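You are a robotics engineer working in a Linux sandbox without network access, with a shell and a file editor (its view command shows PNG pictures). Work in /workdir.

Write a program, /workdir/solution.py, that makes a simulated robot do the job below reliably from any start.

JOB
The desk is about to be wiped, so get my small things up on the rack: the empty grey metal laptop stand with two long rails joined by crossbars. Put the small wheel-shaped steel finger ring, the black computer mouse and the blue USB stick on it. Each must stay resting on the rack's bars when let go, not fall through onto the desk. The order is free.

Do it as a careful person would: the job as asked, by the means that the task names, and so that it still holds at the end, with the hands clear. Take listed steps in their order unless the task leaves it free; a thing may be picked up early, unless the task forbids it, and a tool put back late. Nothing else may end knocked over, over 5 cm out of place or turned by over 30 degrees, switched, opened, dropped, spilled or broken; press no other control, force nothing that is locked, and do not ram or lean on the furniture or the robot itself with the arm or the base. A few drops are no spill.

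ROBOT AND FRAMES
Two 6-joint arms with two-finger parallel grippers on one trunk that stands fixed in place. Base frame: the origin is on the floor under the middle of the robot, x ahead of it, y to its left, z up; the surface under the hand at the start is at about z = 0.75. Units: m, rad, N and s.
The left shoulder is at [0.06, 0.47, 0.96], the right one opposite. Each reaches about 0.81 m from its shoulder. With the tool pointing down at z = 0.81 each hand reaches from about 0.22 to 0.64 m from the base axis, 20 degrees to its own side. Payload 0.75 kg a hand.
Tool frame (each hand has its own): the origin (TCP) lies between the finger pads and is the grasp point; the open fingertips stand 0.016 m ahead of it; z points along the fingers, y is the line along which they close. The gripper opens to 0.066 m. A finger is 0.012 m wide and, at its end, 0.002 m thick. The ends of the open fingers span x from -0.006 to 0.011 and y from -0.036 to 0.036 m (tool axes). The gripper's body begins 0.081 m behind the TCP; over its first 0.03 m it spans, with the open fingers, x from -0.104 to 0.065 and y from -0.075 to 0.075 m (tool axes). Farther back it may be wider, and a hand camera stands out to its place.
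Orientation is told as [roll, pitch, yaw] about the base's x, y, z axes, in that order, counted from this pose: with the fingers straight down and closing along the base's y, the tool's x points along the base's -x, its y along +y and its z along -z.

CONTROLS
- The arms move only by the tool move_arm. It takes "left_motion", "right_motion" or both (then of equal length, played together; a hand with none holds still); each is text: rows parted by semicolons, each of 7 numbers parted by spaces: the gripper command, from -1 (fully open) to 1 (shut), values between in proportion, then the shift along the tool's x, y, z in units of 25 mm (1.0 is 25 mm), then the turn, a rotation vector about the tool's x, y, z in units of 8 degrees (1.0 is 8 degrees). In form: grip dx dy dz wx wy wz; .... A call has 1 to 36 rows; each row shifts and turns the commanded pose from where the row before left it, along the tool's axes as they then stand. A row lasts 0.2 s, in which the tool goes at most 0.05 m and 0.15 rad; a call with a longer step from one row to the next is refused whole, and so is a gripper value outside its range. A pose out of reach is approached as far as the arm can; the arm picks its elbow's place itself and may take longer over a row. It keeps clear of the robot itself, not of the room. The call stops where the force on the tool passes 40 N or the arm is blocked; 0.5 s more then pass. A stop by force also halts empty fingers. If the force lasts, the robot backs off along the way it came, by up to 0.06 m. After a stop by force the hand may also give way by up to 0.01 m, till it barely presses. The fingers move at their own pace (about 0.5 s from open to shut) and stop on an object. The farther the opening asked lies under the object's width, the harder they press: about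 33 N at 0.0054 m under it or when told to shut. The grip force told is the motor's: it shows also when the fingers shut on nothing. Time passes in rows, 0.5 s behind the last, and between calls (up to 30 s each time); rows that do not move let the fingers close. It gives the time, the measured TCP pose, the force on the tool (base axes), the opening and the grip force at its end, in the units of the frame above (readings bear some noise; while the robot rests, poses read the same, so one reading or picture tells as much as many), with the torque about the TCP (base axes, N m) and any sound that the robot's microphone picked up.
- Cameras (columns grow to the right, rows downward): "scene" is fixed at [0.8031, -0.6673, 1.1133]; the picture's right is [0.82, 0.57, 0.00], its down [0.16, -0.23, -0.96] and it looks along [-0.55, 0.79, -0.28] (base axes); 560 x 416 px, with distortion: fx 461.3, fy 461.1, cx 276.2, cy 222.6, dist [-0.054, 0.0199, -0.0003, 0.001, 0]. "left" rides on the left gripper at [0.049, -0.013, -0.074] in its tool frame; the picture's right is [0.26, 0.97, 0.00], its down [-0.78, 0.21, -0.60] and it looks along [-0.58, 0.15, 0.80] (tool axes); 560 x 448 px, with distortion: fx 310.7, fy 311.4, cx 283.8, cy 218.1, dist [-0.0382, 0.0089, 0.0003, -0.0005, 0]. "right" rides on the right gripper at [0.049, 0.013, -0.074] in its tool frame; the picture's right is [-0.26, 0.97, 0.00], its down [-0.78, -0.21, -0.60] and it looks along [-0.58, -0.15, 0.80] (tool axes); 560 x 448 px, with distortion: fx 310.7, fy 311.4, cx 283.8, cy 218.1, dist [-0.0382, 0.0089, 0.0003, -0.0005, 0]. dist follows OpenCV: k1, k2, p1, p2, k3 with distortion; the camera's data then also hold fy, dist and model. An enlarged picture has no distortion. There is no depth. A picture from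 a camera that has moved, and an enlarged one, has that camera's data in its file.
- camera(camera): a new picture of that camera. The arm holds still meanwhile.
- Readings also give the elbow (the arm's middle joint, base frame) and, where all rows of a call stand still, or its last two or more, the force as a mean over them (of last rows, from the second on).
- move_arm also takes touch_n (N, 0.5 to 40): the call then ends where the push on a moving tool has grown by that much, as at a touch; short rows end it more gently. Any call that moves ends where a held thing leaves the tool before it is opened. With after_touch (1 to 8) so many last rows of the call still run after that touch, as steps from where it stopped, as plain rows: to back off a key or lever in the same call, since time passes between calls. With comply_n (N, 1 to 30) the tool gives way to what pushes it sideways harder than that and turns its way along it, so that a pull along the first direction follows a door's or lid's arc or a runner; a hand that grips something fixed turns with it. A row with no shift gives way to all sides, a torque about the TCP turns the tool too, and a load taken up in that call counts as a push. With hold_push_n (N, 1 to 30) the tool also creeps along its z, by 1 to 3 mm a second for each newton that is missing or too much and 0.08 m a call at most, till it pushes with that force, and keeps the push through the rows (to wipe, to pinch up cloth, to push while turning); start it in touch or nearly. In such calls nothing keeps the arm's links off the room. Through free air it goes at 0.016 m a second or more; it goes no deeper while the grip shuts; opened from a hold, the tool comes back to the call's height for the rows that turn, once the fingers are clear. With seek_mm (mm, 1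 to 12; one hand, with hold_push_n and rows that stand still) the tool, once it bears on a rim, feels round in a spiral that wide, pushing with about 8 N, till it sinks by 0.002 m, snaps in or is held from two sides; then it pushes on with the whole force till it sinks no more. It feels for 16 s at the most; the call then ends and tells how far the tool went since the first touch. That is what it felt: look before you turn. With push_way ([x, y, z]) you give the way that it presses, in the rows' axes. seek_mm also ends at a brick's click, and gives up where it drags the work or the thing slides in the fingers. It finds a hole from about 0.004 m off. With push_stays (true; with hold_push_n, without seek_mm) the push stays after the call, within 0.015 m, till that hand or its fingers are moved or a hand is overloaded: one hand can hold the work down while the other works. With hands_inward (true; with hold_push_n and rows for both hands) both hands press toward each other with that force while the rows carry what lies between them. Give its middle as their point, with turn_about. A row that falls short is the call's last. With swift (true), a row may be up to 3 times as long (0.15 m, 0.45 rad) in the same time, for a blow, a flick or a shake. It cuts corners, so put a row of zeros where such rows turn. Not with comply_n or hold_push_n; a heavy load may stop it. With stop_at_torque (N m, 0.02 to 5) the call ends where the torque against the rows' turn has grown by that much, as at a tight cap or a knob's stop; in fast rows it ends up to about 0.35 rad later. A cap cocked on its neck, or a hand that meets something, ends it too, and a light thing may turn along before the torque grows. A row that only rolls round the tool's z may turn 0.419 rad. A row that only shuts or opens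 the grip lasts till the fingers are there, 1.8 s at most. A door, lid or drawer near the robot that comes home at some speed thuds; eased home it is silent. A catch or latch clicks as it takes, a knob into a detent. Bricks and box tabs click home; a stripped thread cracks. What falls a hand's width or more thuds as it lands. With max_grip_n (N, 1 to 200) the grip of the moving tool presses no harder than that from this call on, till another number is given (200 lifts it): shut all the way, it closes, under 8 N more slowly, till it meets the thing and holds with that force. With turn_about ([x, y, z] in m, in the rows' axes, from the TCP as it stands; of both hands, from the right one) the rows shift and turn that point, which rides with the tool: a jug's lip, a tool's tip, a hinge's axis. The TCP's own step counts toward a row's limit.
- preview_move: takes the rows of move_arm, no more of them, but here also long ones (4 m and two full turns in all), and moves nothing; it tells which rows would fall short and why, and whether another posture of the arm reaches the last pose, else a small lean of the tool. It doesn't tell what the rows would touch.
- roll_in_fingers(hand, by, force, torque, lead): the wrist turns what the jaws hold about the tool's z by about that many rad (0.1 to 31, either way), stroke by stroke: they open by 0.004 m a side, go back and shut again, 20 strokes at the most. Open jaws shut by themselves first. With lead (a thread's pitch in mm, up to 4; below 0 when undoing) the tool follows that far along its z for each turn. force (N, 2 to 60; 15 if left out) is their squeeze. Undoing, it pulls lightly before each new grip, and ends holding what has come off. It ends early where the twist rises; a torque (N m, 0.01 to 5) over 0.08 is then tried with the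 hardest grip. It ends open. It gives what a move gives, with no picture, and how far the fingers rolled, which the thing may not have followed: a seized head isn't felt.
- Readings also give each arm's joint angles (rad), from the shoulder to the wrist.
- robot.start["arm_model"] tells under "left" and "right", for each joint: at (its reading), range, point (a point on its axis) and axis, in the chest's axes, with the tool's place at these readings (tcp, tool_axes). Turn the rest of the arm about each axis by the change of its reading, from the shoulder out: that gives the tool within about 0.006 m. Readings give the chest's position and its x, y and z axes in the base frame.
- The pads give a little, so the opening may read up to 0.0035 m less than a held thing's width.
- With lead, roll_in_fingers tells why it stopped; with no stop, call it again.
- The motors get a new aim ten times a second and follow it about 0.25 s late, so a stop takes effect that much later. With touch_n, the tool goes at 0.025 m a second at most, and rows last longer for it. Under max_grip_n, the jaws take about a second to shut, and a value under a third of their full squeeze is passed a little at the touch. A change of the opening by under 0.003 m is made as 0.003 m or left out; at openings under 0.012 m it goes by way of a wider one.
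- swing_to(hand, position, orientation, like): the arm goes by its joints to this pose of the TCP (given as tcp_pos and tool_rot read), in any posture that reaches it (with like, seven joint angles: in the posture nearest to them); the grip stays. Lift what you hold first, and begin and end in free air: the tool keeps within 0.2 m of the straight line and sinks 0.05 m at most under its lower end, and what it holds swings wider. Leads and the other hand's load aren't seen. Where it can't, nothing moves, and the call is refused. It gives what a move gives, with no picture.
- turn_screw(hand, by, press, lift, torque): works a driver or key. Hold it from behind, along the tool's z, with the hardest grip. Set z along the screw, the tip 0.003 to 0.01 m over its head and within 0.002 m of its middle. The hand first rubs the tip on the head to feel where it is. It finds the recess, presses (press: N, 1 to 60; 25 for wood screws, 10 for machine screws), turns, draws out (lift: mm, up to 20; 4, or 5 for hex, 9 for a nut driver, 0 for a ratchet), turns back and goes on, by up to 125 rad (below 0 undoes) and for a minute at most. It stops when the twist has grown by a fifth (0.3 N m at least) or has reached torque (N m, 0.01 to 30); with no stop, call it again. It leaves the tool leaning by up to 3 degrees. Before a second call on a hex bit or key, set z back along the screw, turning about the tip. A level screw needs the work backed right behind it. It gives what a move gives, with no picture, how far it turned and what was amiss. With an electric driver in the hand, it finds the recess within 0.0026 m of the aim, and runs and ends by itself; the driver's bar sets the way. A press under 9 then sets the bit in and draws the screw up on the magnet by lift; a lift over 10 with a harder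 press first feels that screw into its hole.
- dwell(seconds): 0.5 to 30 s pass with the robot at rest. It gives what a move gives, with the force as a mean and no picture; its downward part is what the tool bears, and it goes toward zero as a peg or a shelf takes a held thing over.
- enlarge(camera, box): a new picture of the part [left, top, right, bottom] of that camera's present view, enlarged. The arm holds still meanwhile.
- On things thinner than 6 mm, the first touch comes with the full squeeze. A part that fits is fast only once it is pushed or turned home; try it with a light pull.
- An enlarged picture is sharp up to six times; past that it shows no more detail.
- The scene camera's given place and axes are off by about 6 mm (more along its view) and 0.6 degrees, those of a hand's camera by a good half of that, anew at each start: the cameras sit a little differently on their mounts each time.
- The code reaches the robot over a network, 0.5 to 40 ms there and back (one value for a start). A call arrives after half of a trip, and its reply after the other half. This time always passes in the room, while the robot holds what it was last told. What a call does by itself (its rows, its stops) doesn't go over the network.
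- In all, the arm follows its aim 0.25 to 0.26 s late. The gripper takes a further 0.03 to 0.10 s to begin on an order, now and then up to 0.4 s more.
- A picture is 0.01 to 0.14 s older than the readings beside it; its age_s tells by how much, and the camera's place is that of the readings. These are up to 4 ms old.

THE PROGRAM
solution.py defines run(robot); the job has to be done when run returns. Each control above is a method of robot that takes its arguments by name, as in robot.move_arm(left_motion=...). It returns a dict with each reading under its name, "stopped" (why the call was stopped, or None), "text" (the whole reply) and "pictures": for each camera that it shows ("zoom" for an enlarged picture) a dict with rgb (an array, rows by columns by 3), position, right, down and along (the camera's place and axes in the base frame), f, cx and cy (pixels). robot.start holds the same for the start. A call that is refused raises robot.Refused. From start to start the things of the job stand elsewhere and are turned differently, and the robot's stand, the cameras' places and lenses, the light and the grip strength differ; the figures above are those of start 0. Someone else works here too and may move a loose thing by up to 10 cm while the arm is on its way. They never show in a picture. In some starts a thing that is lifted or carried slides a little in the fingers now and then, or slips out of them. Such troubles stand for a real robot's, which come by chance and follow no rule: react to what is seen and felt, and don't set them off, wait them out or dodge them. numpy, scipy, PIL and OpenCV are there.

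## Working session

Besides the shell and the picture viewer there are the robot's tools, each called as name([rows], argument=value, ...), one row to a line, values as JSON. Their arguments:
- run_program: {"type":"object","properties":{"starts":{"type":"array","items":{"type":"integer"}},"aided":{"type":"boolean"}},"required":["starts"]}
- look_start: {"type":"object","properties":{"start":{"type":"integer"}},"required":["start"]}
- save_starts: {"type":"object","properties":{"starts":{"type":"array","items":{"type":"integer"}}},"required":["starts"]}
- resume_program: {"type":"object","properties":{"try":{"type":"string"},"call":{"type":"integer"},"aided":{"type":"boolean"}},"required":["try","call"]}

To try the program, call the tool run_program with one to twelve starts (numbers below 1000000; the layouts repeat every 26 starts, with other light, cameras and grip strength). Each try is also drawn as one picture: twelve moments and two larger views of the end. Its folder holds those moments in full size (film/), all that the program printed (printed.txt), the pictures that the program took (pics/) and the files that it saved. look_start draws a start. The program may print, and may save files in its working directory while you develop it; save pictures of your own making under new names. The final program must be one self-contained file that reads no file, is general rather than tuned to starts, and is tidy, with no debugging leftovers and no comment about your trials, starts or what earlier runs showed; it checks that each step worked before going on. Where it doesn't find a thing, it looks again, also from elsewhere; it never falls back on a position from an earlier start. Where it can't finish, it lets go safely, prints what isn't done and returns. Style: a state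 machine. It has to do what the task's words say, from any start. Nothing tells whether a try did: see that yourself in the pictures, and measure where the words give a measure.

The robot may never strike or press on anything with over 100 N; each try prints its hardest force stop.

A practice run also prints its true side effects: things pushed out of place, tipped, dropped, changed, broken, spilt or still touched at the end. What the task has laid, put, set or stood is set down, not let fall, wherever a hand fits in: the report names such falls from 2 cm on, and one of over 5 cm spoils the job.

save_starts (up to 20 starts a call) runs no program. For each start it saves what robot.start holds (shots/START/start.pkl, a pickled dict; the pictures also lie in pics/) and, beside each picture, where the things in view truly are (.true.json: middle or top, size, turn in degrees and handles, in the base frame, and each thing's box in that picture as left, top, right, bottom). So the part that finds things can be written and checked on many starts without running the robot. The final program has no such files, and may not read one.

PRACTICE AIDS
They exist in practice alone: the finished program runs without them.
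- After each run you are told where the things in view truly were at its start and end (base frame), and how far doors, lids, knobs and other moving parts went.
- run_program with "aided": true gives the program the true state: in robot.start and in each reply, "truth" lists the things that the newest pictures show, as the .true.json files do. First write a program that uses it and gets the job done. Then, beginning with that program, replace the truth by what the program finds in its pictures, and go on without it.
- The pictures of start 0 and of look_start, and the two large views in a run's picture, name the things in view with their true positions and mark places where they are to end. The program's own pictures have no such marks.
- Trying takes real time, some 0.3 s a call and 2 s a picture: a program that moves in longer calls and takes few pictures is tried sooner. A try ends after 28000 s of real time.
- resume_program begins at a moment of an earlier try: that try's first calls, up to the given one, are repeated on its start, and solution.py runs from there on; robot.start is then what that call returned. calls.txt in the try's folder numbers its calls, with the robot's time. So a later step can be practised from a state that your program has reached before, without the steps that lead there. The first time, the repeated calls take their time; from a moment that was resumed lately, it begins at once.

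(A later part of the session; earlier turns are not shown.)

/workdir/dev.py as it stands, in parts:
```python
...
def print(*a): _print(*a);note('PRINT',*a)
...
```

run_program(starts=[161,162,163,164,165,166,167])

```text
start 161: the program ran to its end; ended at 278 s after 220 calls; force stops 0; side effects: none; picture: runs/028_start161/film.png
truly, at the start (base frame, m): steel finger ring middle [0.32, 0.261, 0.754], turned 172.0 degrees; laptop stand middle [0.355, 0.034, 0.766], turned -104.0 degrees; computer mouse middle [0.631, 0.199, 0.772], turned -73.0 degrees; usb stick middle [0.375, -0.223, 0.754], turned 33.0 degrees; forward-arrow key middle [0.56, 0.303, 0.778], slid to -0.0 (shut 0.0, open 0.004); down-arrow key middle [0.56, 0.325, 0.778], slid to -0.0 (shut 0.0, open 0.004); back-arrow key middle [0.56, 0.344, 0.778], slid to -0.0 (shut 0.0, open 0.004); second control key middle [0.56, 0.363, 0.778], slid to -0.0 (shut 0.0, open 0.004); page-down key middle [0.579, 0.303, 0.78], slid to -0.0 (shut 0.0, open 0.004); up-arrow key middle [0.579, 0.325, 0.78], slid to -0.0 (shut 0.0, open 0.004); function key middle [0.56, 0.382, 0.778], slid to -0.0 (shut 0.0, open 0.004); second shift key middle [0.579, 0.352, 0.78], slid to -0.0 (shut 0.0, open 0.004); page-up key middle [0.598, 0.303, 0.781], slid to -0.0 (shut 0.0, open 0.004); second alt key middle [0.56, 0.402, 0.778], slid to -0.0 (shut 0.0, open 0.004); slash key middle [0.579, 0.378, 0.78], slid to -0.0 (shut 0.0, open 0.004); enter key middle [0.598, 0.337, 0.781], slid to -0.0 (shut 0.0, open 0.004)
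truly, at the end (base frame, m): steel finger ring middle [0.316, 0.119, 0.771], turned 159.0 degrees; laptop stand middle [0.355, 0.034, 0.766], turned -104.0 degrees; computer mouse middle [0.387, 0.025, 0.786], turned -104.0 degrees; usb stick middle [0.292, -0.024, 0.769], turned -14.0 degrees; wooden wrist rest middle [0.493, 0.45, 0.762], turned -90.0 degrees; function key middle [0.56, 0.382, 0.778], slid to -0.0 (shut 0.0, open 0.004); second control key middle [0.56, 0.363, 0.778], slid to -0.0 (shut 0.0, open 0.004); second alt key middle [0.56, 0.402, 0.778], slid to -0.0 (shut 0.0, open 0.004); back-arrow key middle [0.56, 0.344, 0.778], slid to -0.0 (shut 0.0, open 0.004); down-arrow key middle [0.56, 0.325, 0.778], slid to -0.0 (shut 0.0, open 0.004); forward-arrow key middle [0.56, 0.303, 0.778], slid to -0.0 (shut 0.0, open 0.004); space bar middle [0.56, 0.471, 0.778], slid to -0.0 (shut 0.0, open 0.004); slash key middle [0.579, 0.378, 0.78], slid to -0.0 (shut 0.0, open 0.004); full-stop key middle [0.579, 0.397, 0.78], slid to -0.0 (shut 0.0, open 0.004); second shift key middle [0.579, 0.352, 0.78], slid to -0.0 (shut 0.0, open 0.004); comma key middle [0.579, 0.416, 0.78], slid to -0.0 (shut 0.0, open 0.004)
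truly, parts that move: forward-arrow key slides from 0 (shut) to 4 (open) mm: -0 at the start, -0 to -0 on the way, -0 at the end; down-arrow key slides from 0 (shut) to 4 (open) mm: -0 at the start, -0 to -0 on the way, -0 at the end; back-arrow key slides from 0 (shut) to 4 (open) mm: -0 at the start, -0 to -0 on the way, -0 at the end; second control key slides from 0 (shut) to 4 (open) mm: -0 at the start, -0 to -0 on the way, -0 at the end; page-down key slides from 0 (shut) to 4 (open) mm: -0 at the start, -0 to -0 on the way, -0 at the end; up-arrow key slides from 0 (shut) to 4 (open) mm: -0 at the start, -0 to -0 on the way, -0 at the end; function key slides from 0 (shut) to 4 (open) mm: -0 at the start, -0 to -0 on the way, -0 at the end; second shift key slides from 0 (shut) to 4 (open) mm: -0 at the start, -0 to -0 on the way, -0 at the end
The mouse is on the rack.
The USB stick is on the rack.
The ring is on the rack.

start 162: the program ran to its end; ended at 271 s after 212 calls; force stops 0; side effects: none; picture: runs/028_start162/film.png
truly, at the start (base frame, m): steel finger ring middle [0.347, 0.24, 0.754], turned -121.0 degrees; laptop stand middle [0.381, 0.03, 0.766], turned -90.0 degrees; computer mouse middle [0.617, 0.233, 0.772], turned 89.0 degrees; usb stick middle [0.333, -0.218, 0.754], turned 9.0 degrees; forward-arrow key middle [0.56, 0.303, 0.778], slid to -0.0 (shut 0.0, open 0.004); grey felt coaster middle [0.48, -0.17, 0.752], turned -90.0 degrees; main mouse button middle [0.584, 0.219, 0.775], slid to -0.0 (shut 0.0, open 0.001); mouse wheel middle [0.586, 0.233, 0.775], turned to -0.0 degrees (shut 0.0, open 360.0); second mouse button middle [0.584, 0.248, 0.775], slid to -0.0 (shut 0.0, open 0.001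); down-arrow key middle [0.56, 0.325, 0.778], slid to -0.0 (shut 0.0, open 0.004); page-down key middle [0.579, 0.303, 0.78], slid to -0.0 (shut 0.0, open 0.004); mouse forward button middle [0.591, 0.21, 0.77], slid to -0.0 (shut 0.0, open 0.001); back-arrow key middle [0.56, 0.344, 0.778], slid to -0.0 (shut 0.0, open 0.004); up-arrow key middle [0.579, 0.325, 0.78], slid to -0.0 (shut 0.0, open 0.004); mouse back button middle [0.607, 0.21, 0.774], slid to -0.0 (shut 0.0, open 0.001); page-up key middle [0.598, 0.303, 0.781], slid to -0.0 (shut 0.0, open 0.004)
truly, at the end (base frame, m): steel finger ring middle [0.32, 0.101, 0.768], turned -120.0 degrees; laptop stand middle [0.381, 0.03, 0.766], turned -90.0 degrees; computer mouse middle [0.418, 0.028, 0.787], turned 91.0 degrees; usb stick middle [0.334, -0.039, 0.77], turned -1.0 degrees; wooden wrist rest middle [0.494, 0.45, 0.762], turned -90.0 degrees; function key middle [0.56, 0.382, 0.778], slid to -0.0 (shut 0.0, open 0.004); second control key middle [0.56, 0.363, 0.778], slid to -0.0 (shut 0.0, open 0.004); back-arrow key middle [0.56, 0.344, 0.778], slid to -0.0 (shut 0.0, open 0.004); down-arrow key middle [0.56, 0.325, 0.778], slid to -0.0 (shut 0.0, open 0.004); forward-arrow key middle [0.56, 0.303, 0.778], slid to -0.0 (shut 0.0, open 0.004); space bar middle [0.56, 0.47, 0.778], slid to -0.0 (shut 0.0, open 0.004); slash key middle [0.579, 0.378, 0.78], slid to -0.0 (shut 0.0, open 0.004); full-stop key middle [0.579, 0.397, 0.78], slid to -0.0 (shut 0.0, open 0.004); second shift key middle [0.579, 0.351, 0.78], slid to -0.0 (shut 0.0, open 0.004); comma key middle [0.579, 0.416, 0.78], slid to -0.0 (shut 0.0, open 0.004); up-arrow key middle [0.579, 0.325, 0.78], slid to -0.0 (shut 0.0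, open 0.004)
truly, parts that move: forward-arrow key slides from 0 (shut) to 4 (open) mm: -0 at the start, -0 to -0 on the way, -0 at the end; main mouse button slides from 0 (shut) to 1 (open) mm: -0 at the start, -0 to -0 on the way, -0 at the end; mouse wheel turns from 0 (shut) to 360 (open) degrees: -0 at the start, -0 to -0 on the way, 0 at the end; second mouse button slides from 0 (shut) to 1 (open) mm: -0 at the start, -0 to -0 on the way, -0 at the end; down-arrow key slides from 0 (shut) to 4 (open) mm: -0 at the start, -0 to -0 on the way, -0 at the end; page-down key slides from 0 (shut) to 4 (open) mm: -0 at the start, -0 to -0 on the way, -0 at the end; mouse forward button slides from 0 (shut) to 1 (open) mm: -0 at the start, -0 to -0 on the way, -0 at the end; back-arrow key slides from 0 (shut) to 4 (open) mm: -0 at the start, -0 to -0 on the way, -0 at the end
The mouse is on the rack.
The USB stick is on the rack.
The ring is on the rack.

start 163: the program ran to its end; ended at 352 s after 278 calls; force stops 0; side effects: none; picture: runs/028_start163/film.png
truly, at the start (base frame, m): steel finger ring middle [0.293, 0.17, 0.754], turned 132.0 degrees; laptop stand middle [0.431, -0.02, 0.766], turned -90.0 degrees; computer mouse middle [0.681, 0.149, 0.772], turned -73.0 degrees; usb stick middle [0.401, -0.293, 0.754], turned -89.0 degrees; grey felt coaster middle [0.53, -0.22, 0.752], turned -90.0 degrees; forward-arrow key middle [0.61, 0.253, 0.778], slid to -0.0 (shut 0.0, open 0.004); earbud case lid middle [0.598, 0.026, 0.774], turned to -0.0 degrees (shut 0.0, open 105.0); down-arrow key middle [0.61, 0.275, 0.778], slid to -0.0 (shut 0.0, open 0.004); page-down key middle [0.629, 0.253, 0.78], slid to -0.0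 (shut 0.0, open 0.004); back-arrow key middle [0.61, 0.294, 0.778], slid to -0.0 (shut 0.0, open 0.004); earbud case middle [0.598, 0.026, 0.761], turned -85.0 degrees; up-arrow key middle [0.629, 0.275, 0.78], slid to -0.0 (shut 0.0, open 0.004); second control key middle [0.61, 0.313, 0.778], slid to -0.0 (shut 0.0, open 0.004); page-up key middle [0.648, 0.253, 0.781], slid to -0.0 (shut 0.0, open 0.004); second shift key middle [0.629, 0.301, 0.78], slid to -0.0 (shut 0.0, open 0.004); function key middle [0.61, 0.332, 0.778], slid to -0.0 (shut 0.0, open 0.004)
truly, at the end (base frame, m): steel finger ring middle [0.37, 0.049, 0.768], turned 133.0 degrees; laptop stand middle [0.43, -0.02, 0.766], turned -90.0 degrees; computer mouse middle [0.465, -0.02, 0.787], turned -92.0 degrees; usb stick middle [0.385, -0.09, 0.77], turned 1.0 degrees; wooden wrist rest middle [0.544, 0.4, 0.762], turned -90.0 degrees; phone charging plug middle [0.464, 0.591, 0.753], turned -98.0 degrees; grey felt coaster middle [0.53, -0.22, 0.752], turned -90.0 degrees; space bar middle [0.61, 0.42, 0.778], slid to -0.0 (shut 0.0, open 0.004); back-arrow key middle [0.61, 0.294, 0.778], slid to -0.0 (shut 0.0, open 0.004); down-arrow key middle [0.61, 0.275, 0.778], slid to -0.0 (shut 0.0, open 0.004); comma key middle [0.629, 0.366, 0.78], slid to -0.0 (shut 0.0, open 0.004); alt key middle [0.61, 0.492, 0.778], slid to -0.0 (shut 0.0, open 0.004); forward-arrow key middle [0.61, 0.253, 0.778], slid to -0.0 (shut 0.0, open 0.004); v key middle [0.629, 0.442, 0.78], slid to -0.0 (shut 0.0, open 0.004); second shift key middle [0.629, 0.301, 0.78], slid to -0.0 (shut 0.0, open 0.004); c key middle [0.629, 0.461, 0.78], slid to -0.0 (shut 0.0, open 0.004)
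truly, parts that move: forward-arrow key slides from 0 (shut) to 4 (open) mm: -0 at the start, -0 to -0 on the way, -0 at the end; earbud case lid turns from 0 (shut) to 105 (open) degrees: -0 at the start, -0 to -0 on the way, -0 at the end; down-arrow key slides from 0 (shut) to 4 (open) mm: -0 at the start, -0 to -0 on the way, -0 at the end; page-down key slides from 0 (shut) to 4 (open) mm: -0 at the start, -0 to -0 on the way, -0 at the end; back-arrow key slides from 0 (shut) to 4 (open) mm: -0 at the start, -0 to -0 on the way, -0 at the end; up-arrow key slides from 0 (shut) to 4 (open) mm: -0 at the start, -0 to -0 on the way, -0 at the end; second control key slides from 0 (shut) to 4 (open) mm: -0 at the start, -0 to -0 on the way, -0 at the end; page-up key slides from 0 (shut) to 4 (open) mm: -0 at the start, -0 to -0 on the way, -0 at the end
APPROACH: the USB stick is not where it was
The mouse is on the rack.
The USB stick is on the rack.
The ring is on the rack.

start 164: the program ran to its end; ended at 325 s after 266 calls; force stops 0; side effects: none; picture: runs/028_start164/film.png
truly, at the start (base frame, m): steel finger ring middle [0.355, 0.374, 0.754], turned 87.0 degrees; laptop stand middle [0.431, 0.08, 0.766], turned -90.0 degrees; computer mouse middle [0.681, 0.249, 0.772], turned -73.0 degrees; usb stick middle [0.37, -0.109, 0.754], turned 175.0 degrees; grey felt coaster middle [0.53, -0.12, 0.752], turned -90.0 degrees; earbud case lid middle [0.598, 0.126, 0.774], turned to -0.0 degrees (shut 0.0, open 105.0); earbud case middle [0.598, 0.126, 0.761], turned -85.0 degrees; forward-arrow key middle [0.61, 0.353, 0.778], slid to -0.0 (shut 0.0, open 0.004); down-arrow key middle [0.61, 0.375, 0.778], slid to -0.0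 (shut 0.0, open 0.004); page-down key middle [0.629, 0.353, 0.78], slid to -0.0 (shut 0.0, open 0.004); back-arrow key middle [0.61, 0.394, 0.778], slid to -0.0 (shut 0.0, open 0.004); up-arrow key middle [0.629, 0.375, 0.78], slid to -0.0 (shut 0.0, open 0.004); second control key middle [0.61, 0.413, 0.778], slid to -0.0 (shut 0.0, open 0.004); page-up key middle [0.648, 0.353, 0.781], slid to -0.0 (shut 0.0, open 0.004); pink eraser middle [0.693, 0.081, 0.759], turned -80.0 degrees; second shift key middle [0.629, 0.402, 0.78], slid to -0.0 (shut 0.0, open 0.004)
truly, at the end (base frame, m): steel finger ring middle [0.368, 0.151, 0.768], turned 87.0 degrees; laptop stand middle [0.431, 0.08, 0.766], turned -90.0 degrees; computer mouse middle [0.465, 0.076, 0.787], turned -91.0 degrees; usb stick middle [0.385, 0.006, 0.77], turned 180.0 degrees; wooden wrist rest middle [0.543, 0.5, 0.762], turned -90.0 degrees; down-arrow key middle [0.61, 0.375, 0.778], slid to -0.0 (shut 0.0, open 0.004); back-arrow key middle [0.61, 0.394, 0.778], slid to -0.0 (shut 0.0, open 0.004); forward-arrow key middle [0.61, 0.353, 0.778], slid to -0.0 (shut 0.0, open 0.004); second control key middle [0.61, 0.413, 0.778], slid to -0.0 (shut 0.0, open 0.004); function key middle [0.61, 0.432, 0.778], slid to -0.0 (shut 0.0, open 0.004); second alt key middle [0.61, 0.452, 0.778], slid to -0.0 (shut 0.0, open 0.004); mouse back button middle [0.475, 0.099, 0.79], slid to -0.0 (shut 0.0, open 0.001); up-arrow key middle [0.629, 0.375, 0.78], slid to -0.0 (shut 0.0, open 0.004); second shift key middle [0.629, 0.402, 0.78], slid to -0.0 (shut 0.0, open 0.004); page-down key middle [0.629, 0.353, 0.78], slid to -0.0 (shut 0.0, open 0.004); slash key middle [0.629, 0.428, 0.78], slid to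 -0.0 (shut 0.0, open 0.004)
truly, parts that move: earbud case lid turns from 0 (shut) to 105 (open) degrees: -0 at the start, -0 to -0 on the way, -0 at the end; forward-arrow key slides from 0 (shut) to 4 (open) mm: -0 at the start, -0 to -0 on the way, -0 at the end; down-arrow key slides from 0 (shut) to 4 (open) mm: -0 at the start, -0 to -0 on the way, -0 at the end; page-down key slides from 0 (shut) to 4 (open) mm: -0 at the start, -0 to -0 on the way, -0 at the end; back-arrow key slides from 0 (shut) to 4 (open) mm: -0 at the start, -0 to -0 on the way, -0 at the end; up-arrow key slides from 0 (shut) to 4 (open) mm: -0 at the start, -0 to -0 on the way, -0 at the end; second control key slides from 0 (shut) to 4 (open) mm: -0 at the start, -0 to -0 on the way, -0 at the end; page-up key slides from 0 (shut) to 4 (open) mm: -0 at the start, -0 to -0 on the way, -0 at the end
APPROACH: the USB stick is not where it was
The mouse is on the rack.
The USB stick is on the rack.
The ring is on the rack.

start 165: the program ran to its end; ended at 291 s after 223 calls; force stops 0; side effects: none; picture: runs/028_start165/film.png
truly, at the start (base frame, m): steel finger ring middle [0.336, 0.05, 0.754], turned 19.0 degrees; laptop stand middle [0.425, -0.111, 0.766], turned -89.0 degrees; computer mouse middle [0.657, 0.129, 0.772], turned 88.0 degrees; usb stick middle [0.31, -0.293, 0.754], turned 78.0 degrees; grey felt coaster middle [0.53, -0.27, 0.752], turned -90.0 degrees; earbud case lid middle [0.598, -0.024, 0.774], turned to -0.0 degrees (shut 0.0, open 105.0); earbud case middle [0.598, -0.024, 0.761], turned -85.0 degrees; pink eraser middle [0.693, -0.069, 0.759], turned -80.0 degrees; main mouse button middle [0.623, 0.116, 0.775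], slid to -0.0 (shut 0.0, open 0.001); forward-arrow key middle [0.61, 0.203, 0.778], slid to -0.0 (shut 0.0, open 0.004)
truly, at the end (base frame, m): steel finger ring middle [0.363, -0.042, 0.768], turned -10.0 degrees; laptop stand middle [0.425, -0.11, 0.766], turned -89.0 degrees; computer mouse middle [0.46, -0.065, 0.789], turned 68.0 degrees; usb stick middle [0.38, -0.182, 0.77], turned 1.0 degrees; wooden wrist rest middle [0.544, 0.35, 0.762], turned -90.0 degrees; grey felt coaster middle [0.53, -0.27, 0.752], turned -90.0 degrees; alt key middle [0.61, 0.442, 0.778], slid to -0.0 (shut 0.0, open 0.004); second alt key middle [0.61, 0.301, 0.778], slid to -0.0 (shut 0.0, open 0.004); menu key middle [0.61, 0.466, 0.778], slid to -0.0 (shut 0.0, open 0.004); function key middle [0.61, 0.282, 0.778], slid to -0.0 (shut 0.0, open 0.004); control key middle [0.61, 0.49, 0.778], slid to -0.0 (shut 0.0, open 0.004); second control key middle [0.61, 0.263, 0.778], slid to -0.0 (shut 0.0, open 0.004); main mouse button middle [0.424, -0.066, 0.789], slid to -0.0 (shut 0.0, open 0.001); comma key middle [0.629, 0.316, 0.78], slid to -0.0 (shut 0.0, open 0.004); z key middle [0.629, 0.449, 0.78], slid to -0.0 (shut 0.0, open 0.004); full-stop key middle [0.629, 0.297, 0.78], slid to -0.0 (shut 0.0, open 0.004)
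truly, parts that move: earbud case lid turns from 0 (shut) to 105 (open) degrees: -0 at the start, -0 to -0 on the way, -0 at the end; main mouse button slides from 0 (shut) to 1 (open) mm: -0 at the start, -0 to -0 on the way, -0 at the end; forward-arrow key slides from 0 (shut) to 4 (open) mm: -0 at the start, -0 to -0 on the way, -0 at the end; space bar slides from 0 (shut) to 4 (open) mm: -0 at the start, -0 to -0 on the way, -0 at the end; v key slides from 0 (shut) to 4 (open) mm: -0 at the start, -0 to -0 on the way, -0 at the end; second alt key slides from 0 (shut) to 4 (open) mm: -0 at the start, -0 to -0 on the way, -0 at the end; b key slides from 0 (shut) to 4 (open) mm: -0 at the start, -0 to -0 on the way, -0 at the end; n key slides from 0 (shut) to 4 (open) mm: -0 at the start, -0 to -0 on the way, -0 at the end
The mouse is on the rack.
The USB stick is on the rack.
The ring is on the rack.

start 166: the program ran to its end; ended at 279 s after 219 calls; force stops 0; side effects: none; picture: runs/028_start166/film.png
truly, at the start (base frame, m): steel finger ring middle [0.269, 0.252, 0.754], turned 52.0 degrees; laptop stand middle [0.354, 0.072, 0.766], turned -86.0 degrees; computer mouse middle [0.631, 0.199, 0.772], turned -73.0 degrees; usb stick middle [0.306, -0.3, 0.754], turned -116.0 degrees; earbud case lid middle [0.548, 0.076, 0.774], turned to -0.0 degrees (shut 0.0, open 105.0); grey felt coaster middle [0.48, -0.17, 0.752], turned -90.0 degrees; forward-arrow key middle [0.56, 0.303, 0.778], slid to -0.0 (shut 0.0, open 0.004); earbud case middle [0.548, 0.076, 0.761], turned -85.0 degrees; down-arrow key middle [0.56, 0.325, 0.778], slid to -0.0 (shut 0.0, open 0.004); page-down key middle [0.579, 0.303, 0.78],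 slid to -0.0 (shut 0.0, open 0.004); back-arrow key middle [0.56, 0.344, 0.778], slid to -0.0 (shut 0.0, open 0.004); up-arrow key middle [0.579, 0.325, 0.78], slid to -0.0 (shut 0.0, open 0.004); page-up key middle [0.598, 0.303, 0.781], slid to -0.0 (shut 0.0, open 0.004); second control key middle [0.56, 0.363, 0.778], slid to -0.0 (shut 0.0, open 0.004); second shift key middle [0.579, 0.352, 0.78], slid to -0.0 (shut 0.0, open 0.004); mouse back button middle [0.633, 0.225, 0.774], slid to -0.0 (shut 0.0, open 0.001)
truly, at the end (base frame, m): steel finger ring middle [0.291, 0.137, 0.768], turned 55.0 degrees; laptop stand middle [0.354, 0.072, 0.766], turned -86.0 degrees; computer mouse middle [0.391, 0.072, 0.787], turned -85.0 degrees; usb stick middle [0.315, -0.001, 0.77], turned -176.0 degrees; wooden wrist rest middle [0.493, 0.45, 0.762], turned -90.0 degrees; function key middle [0.56, 0.382, 0.778], slid to -0.0 (shut 0.0, open 0.004); second control key middle [0.56, 0.363, 0.778], slid to -0.0 (shut 0.0, open 0.004); second alt key middle [0.56, 0.402, 0.778], slid to -0.0 (shut 0.0, open 0.004); back-arrow key middle [0.56, 0.344, 0.778], slid to -0.0 (shut 0.0, open 0.004); down-arrow key middle [0.56, 0.325, 0.778], slid to -0.0 (shut 0.0, open 0.004); forward-arrow key middle [0.56, 0.303, 0.778], slid to -0.0 (shut 0.0, open 0.004); space bar middle [0.56, 0.471, 0.778], slid to -0.0 (shut 0.0, open 0.004); slash key middle [0.579, 0.378, 0.78], slid to -0.0 (shut 0.0, open 0.004); full-stop key middle [0.579, 0.397, 0.78], slid to -0.0 (shut 0.0, open 0.004); second shift key middle [0.579, 0.352, 0.78], slid to -0.0 (shut 0.0, open 0.004); comma key middle [0.579, 0.416, 0.78], slid to -0.0 (shut 0.0, open 0.004)
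truly, parts that move: earbud case lid turns from 0 (shut) to 105 (open) degrees: -0 at the start, -0 to -0 on the way, -0 at the end; forward-arrow key slides from 0 (shut) to 4 (open) mm: -0 at the start, -0 to -0 on the way, -0 at the end; down-arrow key slides from 0 (shut) to 4 (open) mm: -0 at the start, -0 to -0 on the way, -0 at the end; page-down key slides from 0 (shut) to 4 (open) mm: -0 at the start, -0 to -0 on the way, -0 at the end; back-arrow key slides from 0 (shut) to 4 (open) mm: -0 at the start, -0 to -0 on the way, -0 at the end; up-arrow key slides from 0 (shut) to 4 (open) mm: -0 at the start, -0 to -0 on the way, -0 at the end; page-up key slides from 0 (shut) to 4 (open) mm: -0 at the start, -0 to -0 on the way, -0 at the end; second control key slides from 0 (shut) to 4 (open) mm: -0 at the start, -0 to -0 on the way, -0 at the end
The mouse is on the rack.
The USB stick is on the rack.
The ring is on the rack.

start 167: the program ran to its end; ended at 305 s after 246 calls; force stops 0; side effects: none; picture: runs/028_start167/film.png
truly, at the start (base frame, m): steel finger ring middle [0.309, 0.161, 0.754], turned 169.0 degrees; laptop stand middle [0.341, -0.045, 0.766], turned -92.0 degrees; computer mouse middle [0.631, 0.099, 0.772], turned -73.0 degrees; usb stick middle [0.372, -0.314, 0.754], turned -11.0 degrees; forward-arrow key middle [0.56, 0.203, 0.778], slid to -0.0 (shut 0.0, open 0.004); down-arrow key middle [0.56, 0.225, 0.778], slid to -0.0 (shut 0.0, open 0.004); back-arrow key middle [0.56, 0.244, 0.778], slid to -0.0 (shut 0.0, open 0.004); page-down key middle [0.579, 0.203, 0.78], slid to -0.0 (shut 0.0, open 0.004); up-arrow key middle [0.579, 0.225, 0.78], slid to -0.0 (shut 0.0, open 0.004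); second control key middle [0.56, 0.263, 0.778], slid to -0.0 (shut 0.0, open 0.004); second shift key middle [0.579, 0.251, 0.78], slid to -0.0 (shut 0.0, open 0.004); page-up key middle [0.598, 0.203, 0.781], slid to -0.0 (shut 0.0, open 0.004); function key middle [0.56, 0.282, 0.778], slid to -0.0 (shut 0.0, open 0.004); enter key middle [0.598, 0.237, 0.781], slid to -0.0 (shut 0.0, open 0.004); slash key middle [0.579, 0.278, 0.78], slid to -0.0 (shut 0.0, open 0.004); second alt key middle [0.56, 0.301, 0.778], slid to -0.0 (shut 0.0, open 0.004)
truly, at the end (base frame, m): steel finger ring middle [0.282, 0.026, 0.768], turned 169.0 degrees; laptop stand middle [0.341, -0.045, 0.766], turned -92.0 degrees; computer mouse middle [0.374, -0.049, 0.787], turned -92.0 degrees; usb stick middle [0.292, -0.114, 0.769], turned -2.0 degrees; wooden wrist rest middle [0.494, 0.35, 0.762], turned -90.0 degrees; phone charging plug middle [0.414, 0.541, 0.753], turned -98.0 degrees; grey felt coaster middle [0.48, -0.27, 0.752], turned -90.0 degrees; space bar middle [0.56, 0.37, 0.778], slid to -0.0 (shut 0.0, open 0.004); alt key middle [0.56, 0.442, 0.778], slid to -0.0 (shut 0.0, open 0.004); second alt key middle [0.56, 0.301, 0.778], slid to -0.0 (shut 0.0, open 0.004); menu key middle [0.56, 0.466, 0.778], slid to -0.0 (shut 0.0, open 0.004); function key middle [0.56, 0.282, 0.778], slid to -0.0 (shut 0.0, open 0.004); b key middle [0.579, 0.373, 0.78], slid to -0.0 (shut 0.0, open 0.004); v key middle [0.579, 0.392, 0.78], slid to -0.0 (shut 0.0, open 0.004); n key middle [0.579, 0.354, 0.78], slid to -0.0 (shut 0.0, open 0.004); c key middle [0.579, 0.411, 0.78], slid to -0.0 (shut 0.0, open 0.004)
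truly, parts that move: forward-arrow key slides from 0 (shut) to 4 (open) mm: -0 at the start, -0 to -0 on the way, -0 at the end; down-arrow key slides from 0 (shut) to 4 (open) mm: -0 at the start, -0 to -0 on the way, -0 at the end; back-arrow key slides from 0 (shut) to 4 (open) mm: -0 at the start, -0 to -0 on the way, -0 at the end; page-down key slides from 0 (shut) to 4 (open) mm: -0 at the start, -0 to -0 on the way, -0 at the end; up-arrow key slides from 0 (shut) to 4 (open) mm: -0 at the start, -0 to -0 on the way, -0 at the end; second control key slides from 0 (shut) to 4 (open) mm: -0 at the start, -0 to -0 on the way, -0 at the end; second shift key slides from 0 (shut) to 4 (open) mm: -0 at the start, -0 to -0 on the way, -0 at the end; page-up key slides from 0 (shut) to 4 (open) mm: -0 at the start, -0 to -0 on the way, -0 at the end
The mouse is on the rack.
The USB stick is on the rack.
The ring is on the rack.
```

```bash
cd /workdir && md5sum solution.py clean_026.py && ls runs | tail -40 && python -m py_compile solution.py && echo ok
```

```text
ed2a449faca2911cf7154e6843743366  solution.py
ed2a449faca2911cf7154e6843743366  clean_026.py
023_start132
023_start133
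023_start134
023_start135
023_start136
023_start137
023_start138
023_start139
023_start140
023_start141
024_start137
025_start137
025_start141
025_start33
026_start142
026_start143
026_start144
026_start145
026_start146
026_start147
026_start148
026_start149
026_start150
026_start151
026_start152
026_start153
027_start154
027_start155
027_start156
027_start157
027_start158
027_start159
027_start160
028_start161
028_start162
028_start163
028_start164
028_start165
028_start166
028_start167
ok
```

```bash
cd /workdir && ls runs/028_start165 runs/028_start165/film; for d in runs/027_* runs/028_*; do echo "== $d"; cat $d/printed.txt | tail -8; done
```

```text
runs/028_start165:
calls.txt
film
film.png
pics
printed.txt
solution.py

runs/028_start165/film:
00_0s.png
01_17s.png
02_37s.png
03_50s.png
04_68s.png
05_117s.png
06_138s.png
07_162s.png
08_191s.png
09_213s.png
10_251s.png
11_291s.png
== runs/027_start154
The mouse is on the rack.
The USB stick is on the rack.
The ring is on the rack.
== runs/027_start155
APPROACH: the USB stick is not where it was
The mouse is on the rack.
The USB stick is on the rack.
The ring is on the rack.
== runs/027_start156
The mouse is on the rack.
The USB stick is on the rack.
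The ring is on the rack.
== runs/027_start157
The mouse is on the rack.
The USB stick is on the rack.
The ring is on the rack.
== runs/027_start158
The mouse is on the rack.
The USB stick is on the rack.
The ring is on the rack.
== runs/027_start159
The mouse is on the rack.
The USB stick is on the rack.
The ring is on the rack.
== runs/027_start160
The mouse is on the rack.
The USB stick is on the rack.
The ring is on the rack.
== runs/028_start161
The mouse is on the rack.
The USB stick is on the rack.
The ring is on the rack.
== runs/028_start162
The mouse is on the rack.
The USB stick is on the rack.
The ring is on the rack.
== runs/028_start163
APPROACH: the USB stick is not where it was
The mouse is on the rack.
The USB stick is on the rack.
The ring is on the rack.
== runs/028_start164
APPROACH: the USB stick is not where it was
The mouse is on the rack.
The USB stick is on the rack.
The ring is on the rack.
== runs/028_start165
The mouse is on the rack.
The USB stick is on the rack.
The ring is on the rack.
== runs/028_start166
The mouse is on the rack.
The USB stick is on the rack.
The ring is on the rack.
== runs/028_start167
The mouse is on the rack.
The USB stick is on the rack.
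The ring is on the rack.
```

```bash
cd /workdir && python -c "
from PIL import Image
import glob
im=Image.open('runs/028_start165/film.png'); print(im.size)
im=Image.open('runs/028_start165/film/11_291s.png'); print(im.size)
"
```

```text
(1280, 1000)
(640, 400)
```

View /workdir/runs/028_start165/film.png

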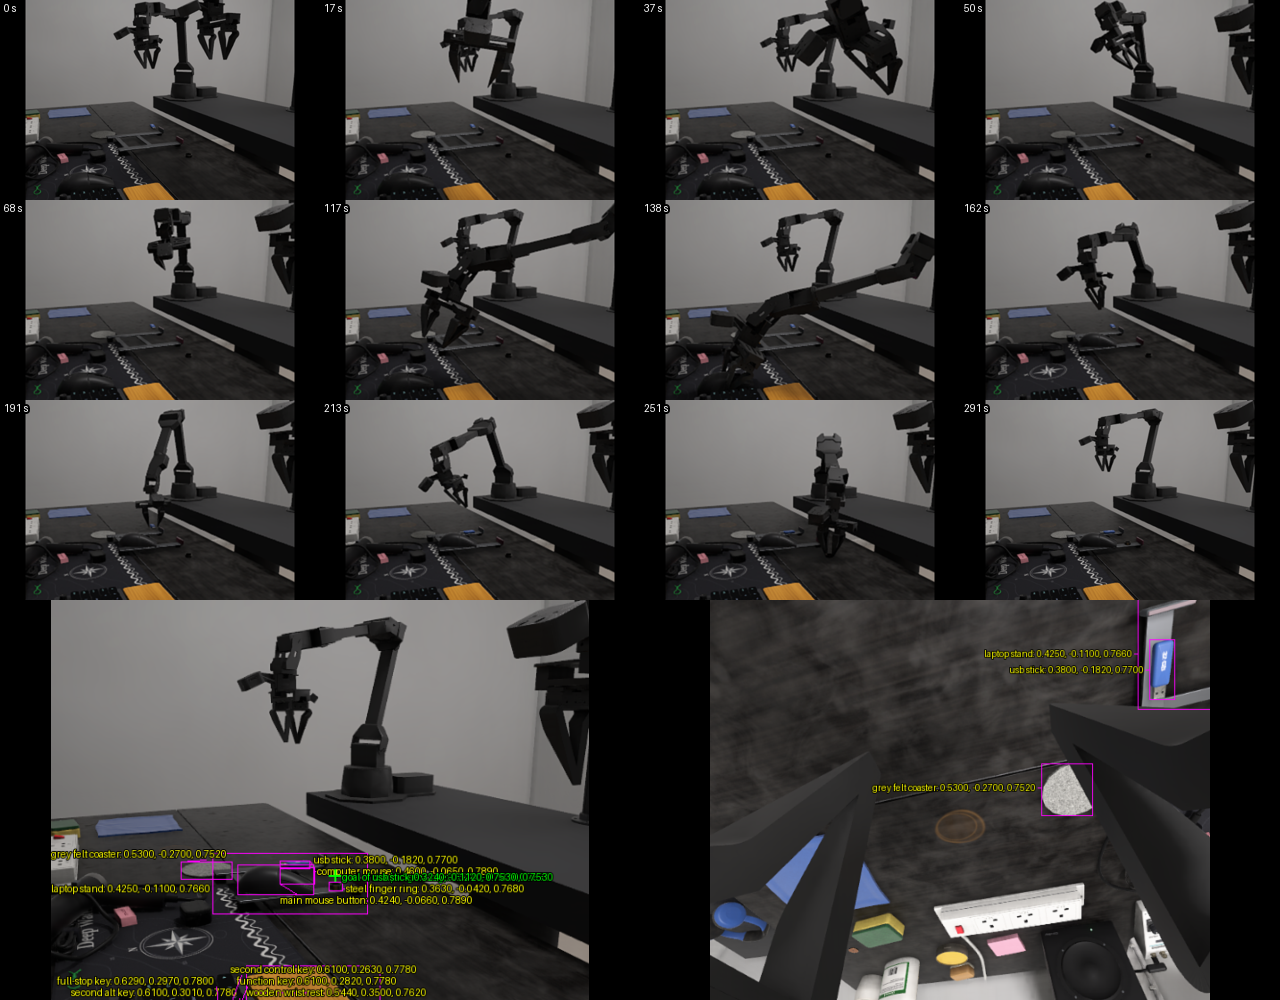

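```bash
cd /workdir && python -c "
from PIL import Image, ImageDraw, ImageEnhance
import glob,os
ds=sorted(glob.glob('runs/027_*')+glob.glob('runs/028_*'))
W,H=400,300
M=Image.new('RGB',(W*4,H*4))
for i,d in enumerate(ds):
    ps=sorted(p for p in glob.glob(d+'/pics/*.png') if 'scene' not in p)
    print(d,[os.path.basename(p) for p in ps[-4:]])
    im=Image.open(ps[-1]).convert('RGB').resize((W,H))
    im=im.point(lambda v:int(255*(v/255)**0.7))
    ImageDraw.Draw(im).text((4,4),d[-3:],fill=(255,255,0))
    M.paste(im,((i%4)*W,(i//4)*H))
M.save('/tmp/end_154_167.png')
"
```

```text
runs/027_start154 ['237_right.png', '238_zoom.png', '241_right.png', '242_zoom.png']
runs/027_start155 ['295_left.png', '296_zoom.png', '299_left.png', '300_zoom.png']
runs/027_start156 ['237_right.png', '238_zoom.png', '241_right.png', '242_zoom.png']
runs/027_start157 ['244_right.png', '245_zoom.png', '249_right.png', '250_zoom.png']
runs/027_start158 ['235_left.png', '236_zoom.png', '240_left.png', '241_zoom.png']
runs/027_start159 ['246_right.png', '247_zoom.png', '250_right.png', '251_zoom.png']
runs/027_start160 ['239_right.png', '240_zoom.png', '243_right.png', '244_zoom.png']
runs/028_start161 ['243_right.png', '244_zoom.png', '247_right.png', '248_zoom.png']
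runs/028_start162 ['234_right.png', '235_zoom.png', '238_right.png', '239_zoom.png']
runs/028_start163 ['306_right.png', '307_zoom.png', '310_right.png', '311_zoom.png']
runs/028_start164 ['292_left.png', '293_zoom.png', '296_left.png', '297_zoom.png']
runs/028_start165 ['247_right.png', '248_zoom.png', '251_right.png', '252_zoom.png']
runs/028_start166 ['241_left.png', '242_zoom.png', '246_left.png', '247_zoom.png']
runs/028_start167 ['270_right.png', '271_zoom.png', '275_right.png', '276_zoom.png']
```

View /tmp/end_154_167.png

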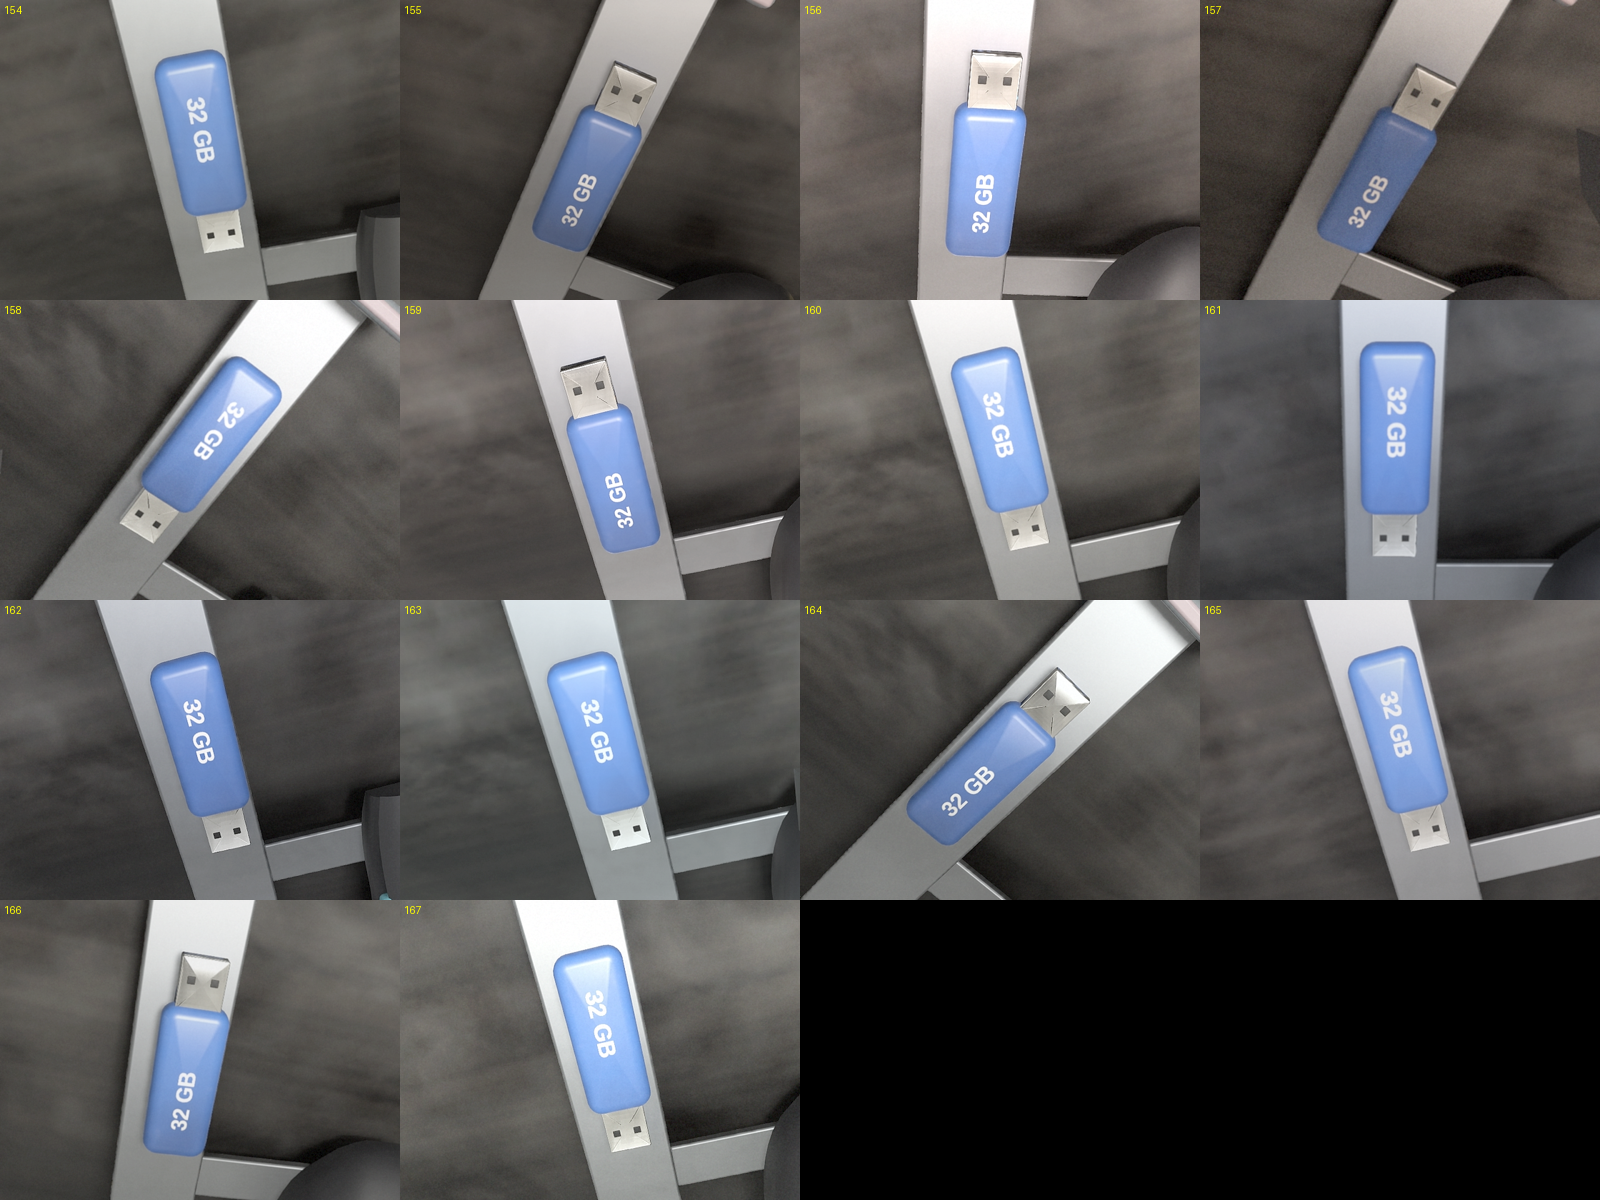

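```bash
cd /workdir && python -c "
from PIL import Image, ImageDraw
import glob,os
ds=sorted(glob.glob('runs/027_*')+glob.glob('runs/028_*'))
W,H=440,352
M=Image.new('RGB',(W*4,H*4))
for i,d in enumerate(ds):
    ps=sorted(p for p in glob.glob(d+'/pics/*.png') if 'scene' not in p and 'zoom' not in p)
    im=Image.open(ps[-1]).convert('RGB').resize((W,H))
    im=im.point(lambda v:int(255*(v/255)**0.7))
    ImageDraw.Draw(im).text((4,4),d[-3:],fill=(255,255,0))
    M.paste(im,((i%4)*W,(i//4)*H))
M.save('/tmp/end_154_167_wide.png')
"
```

```text
(no output)
```

View /tmp/end_154_167_wide.png

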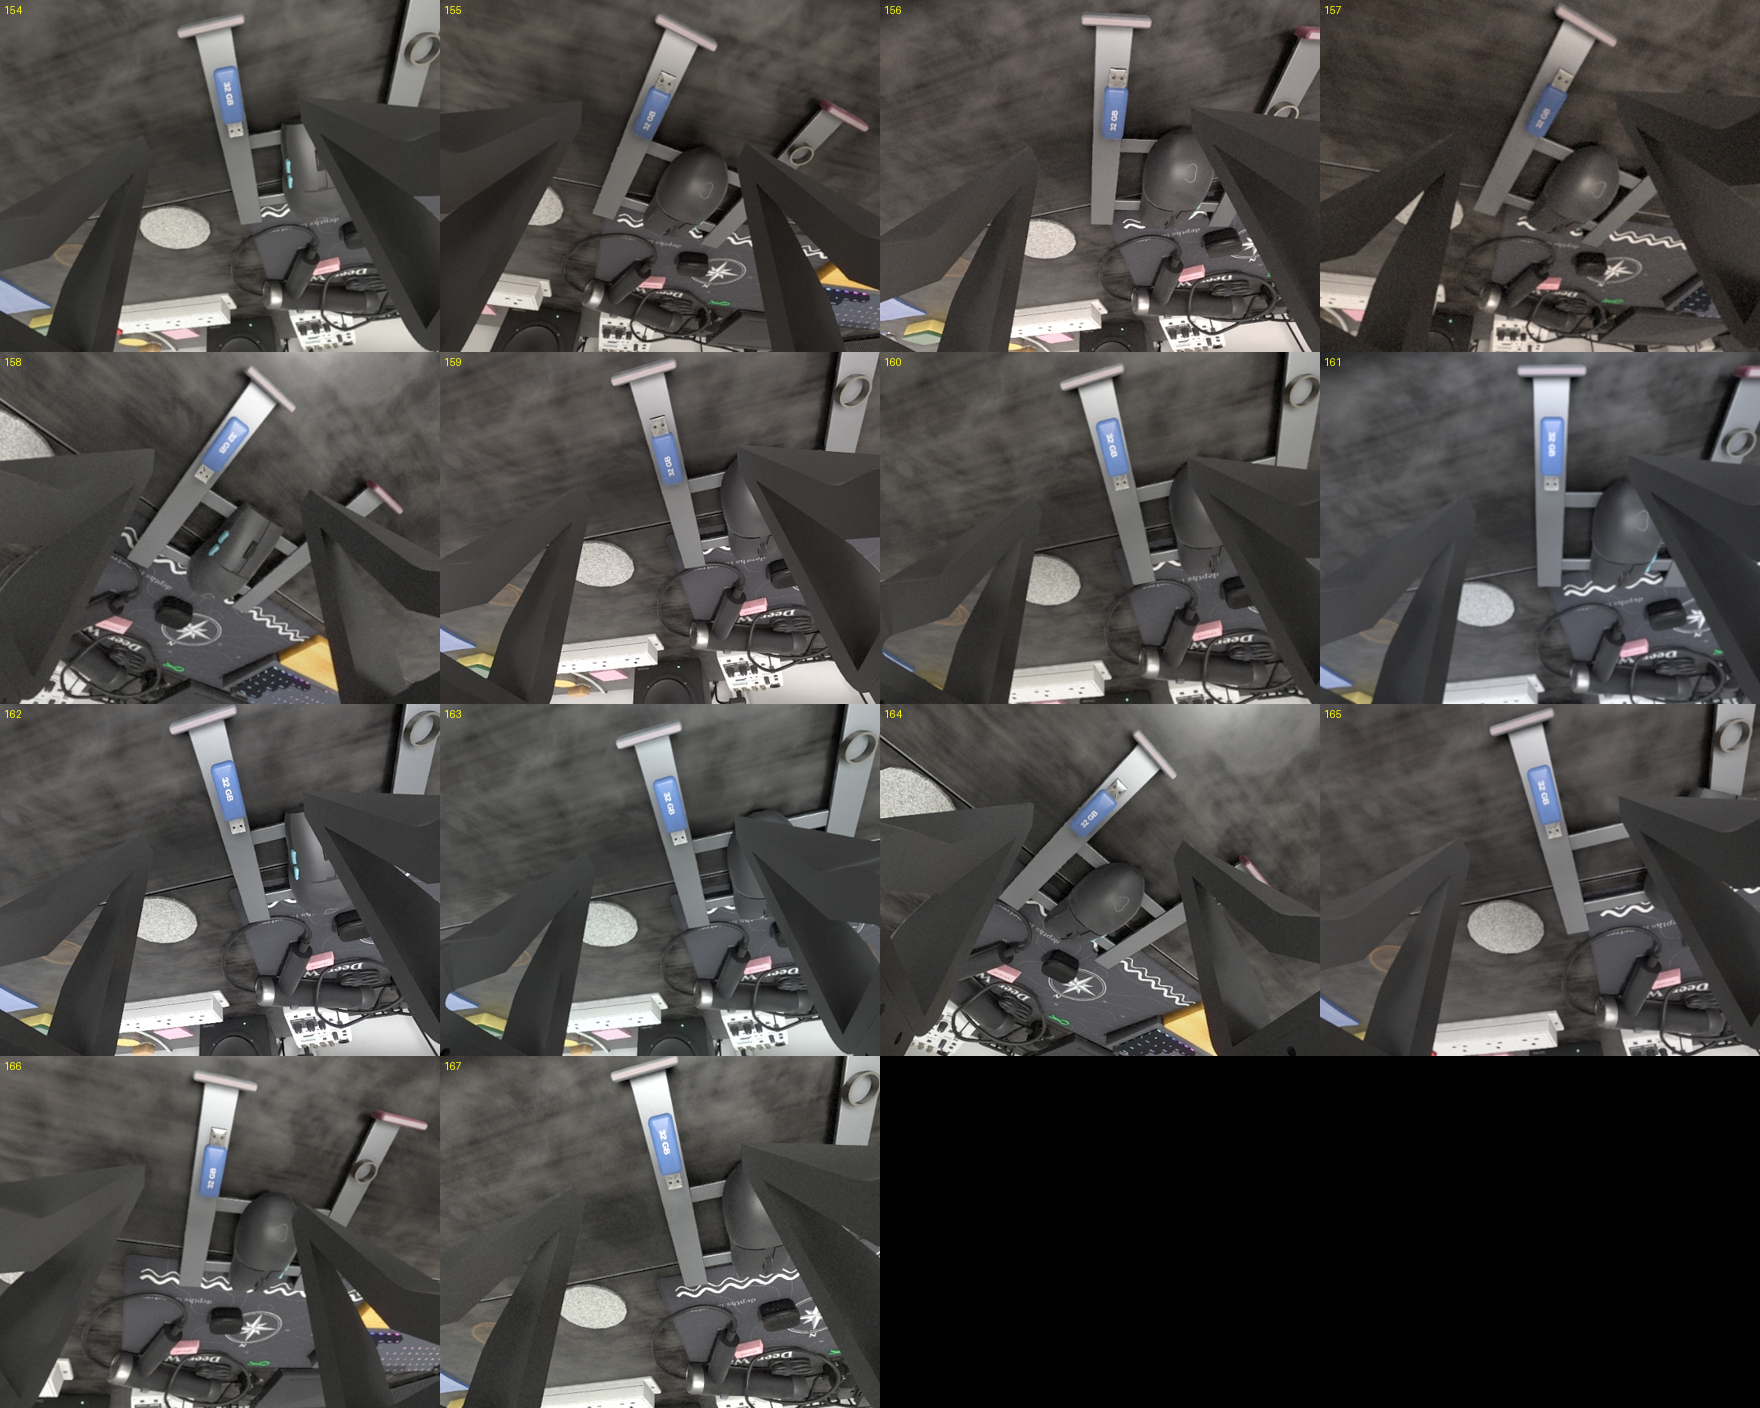

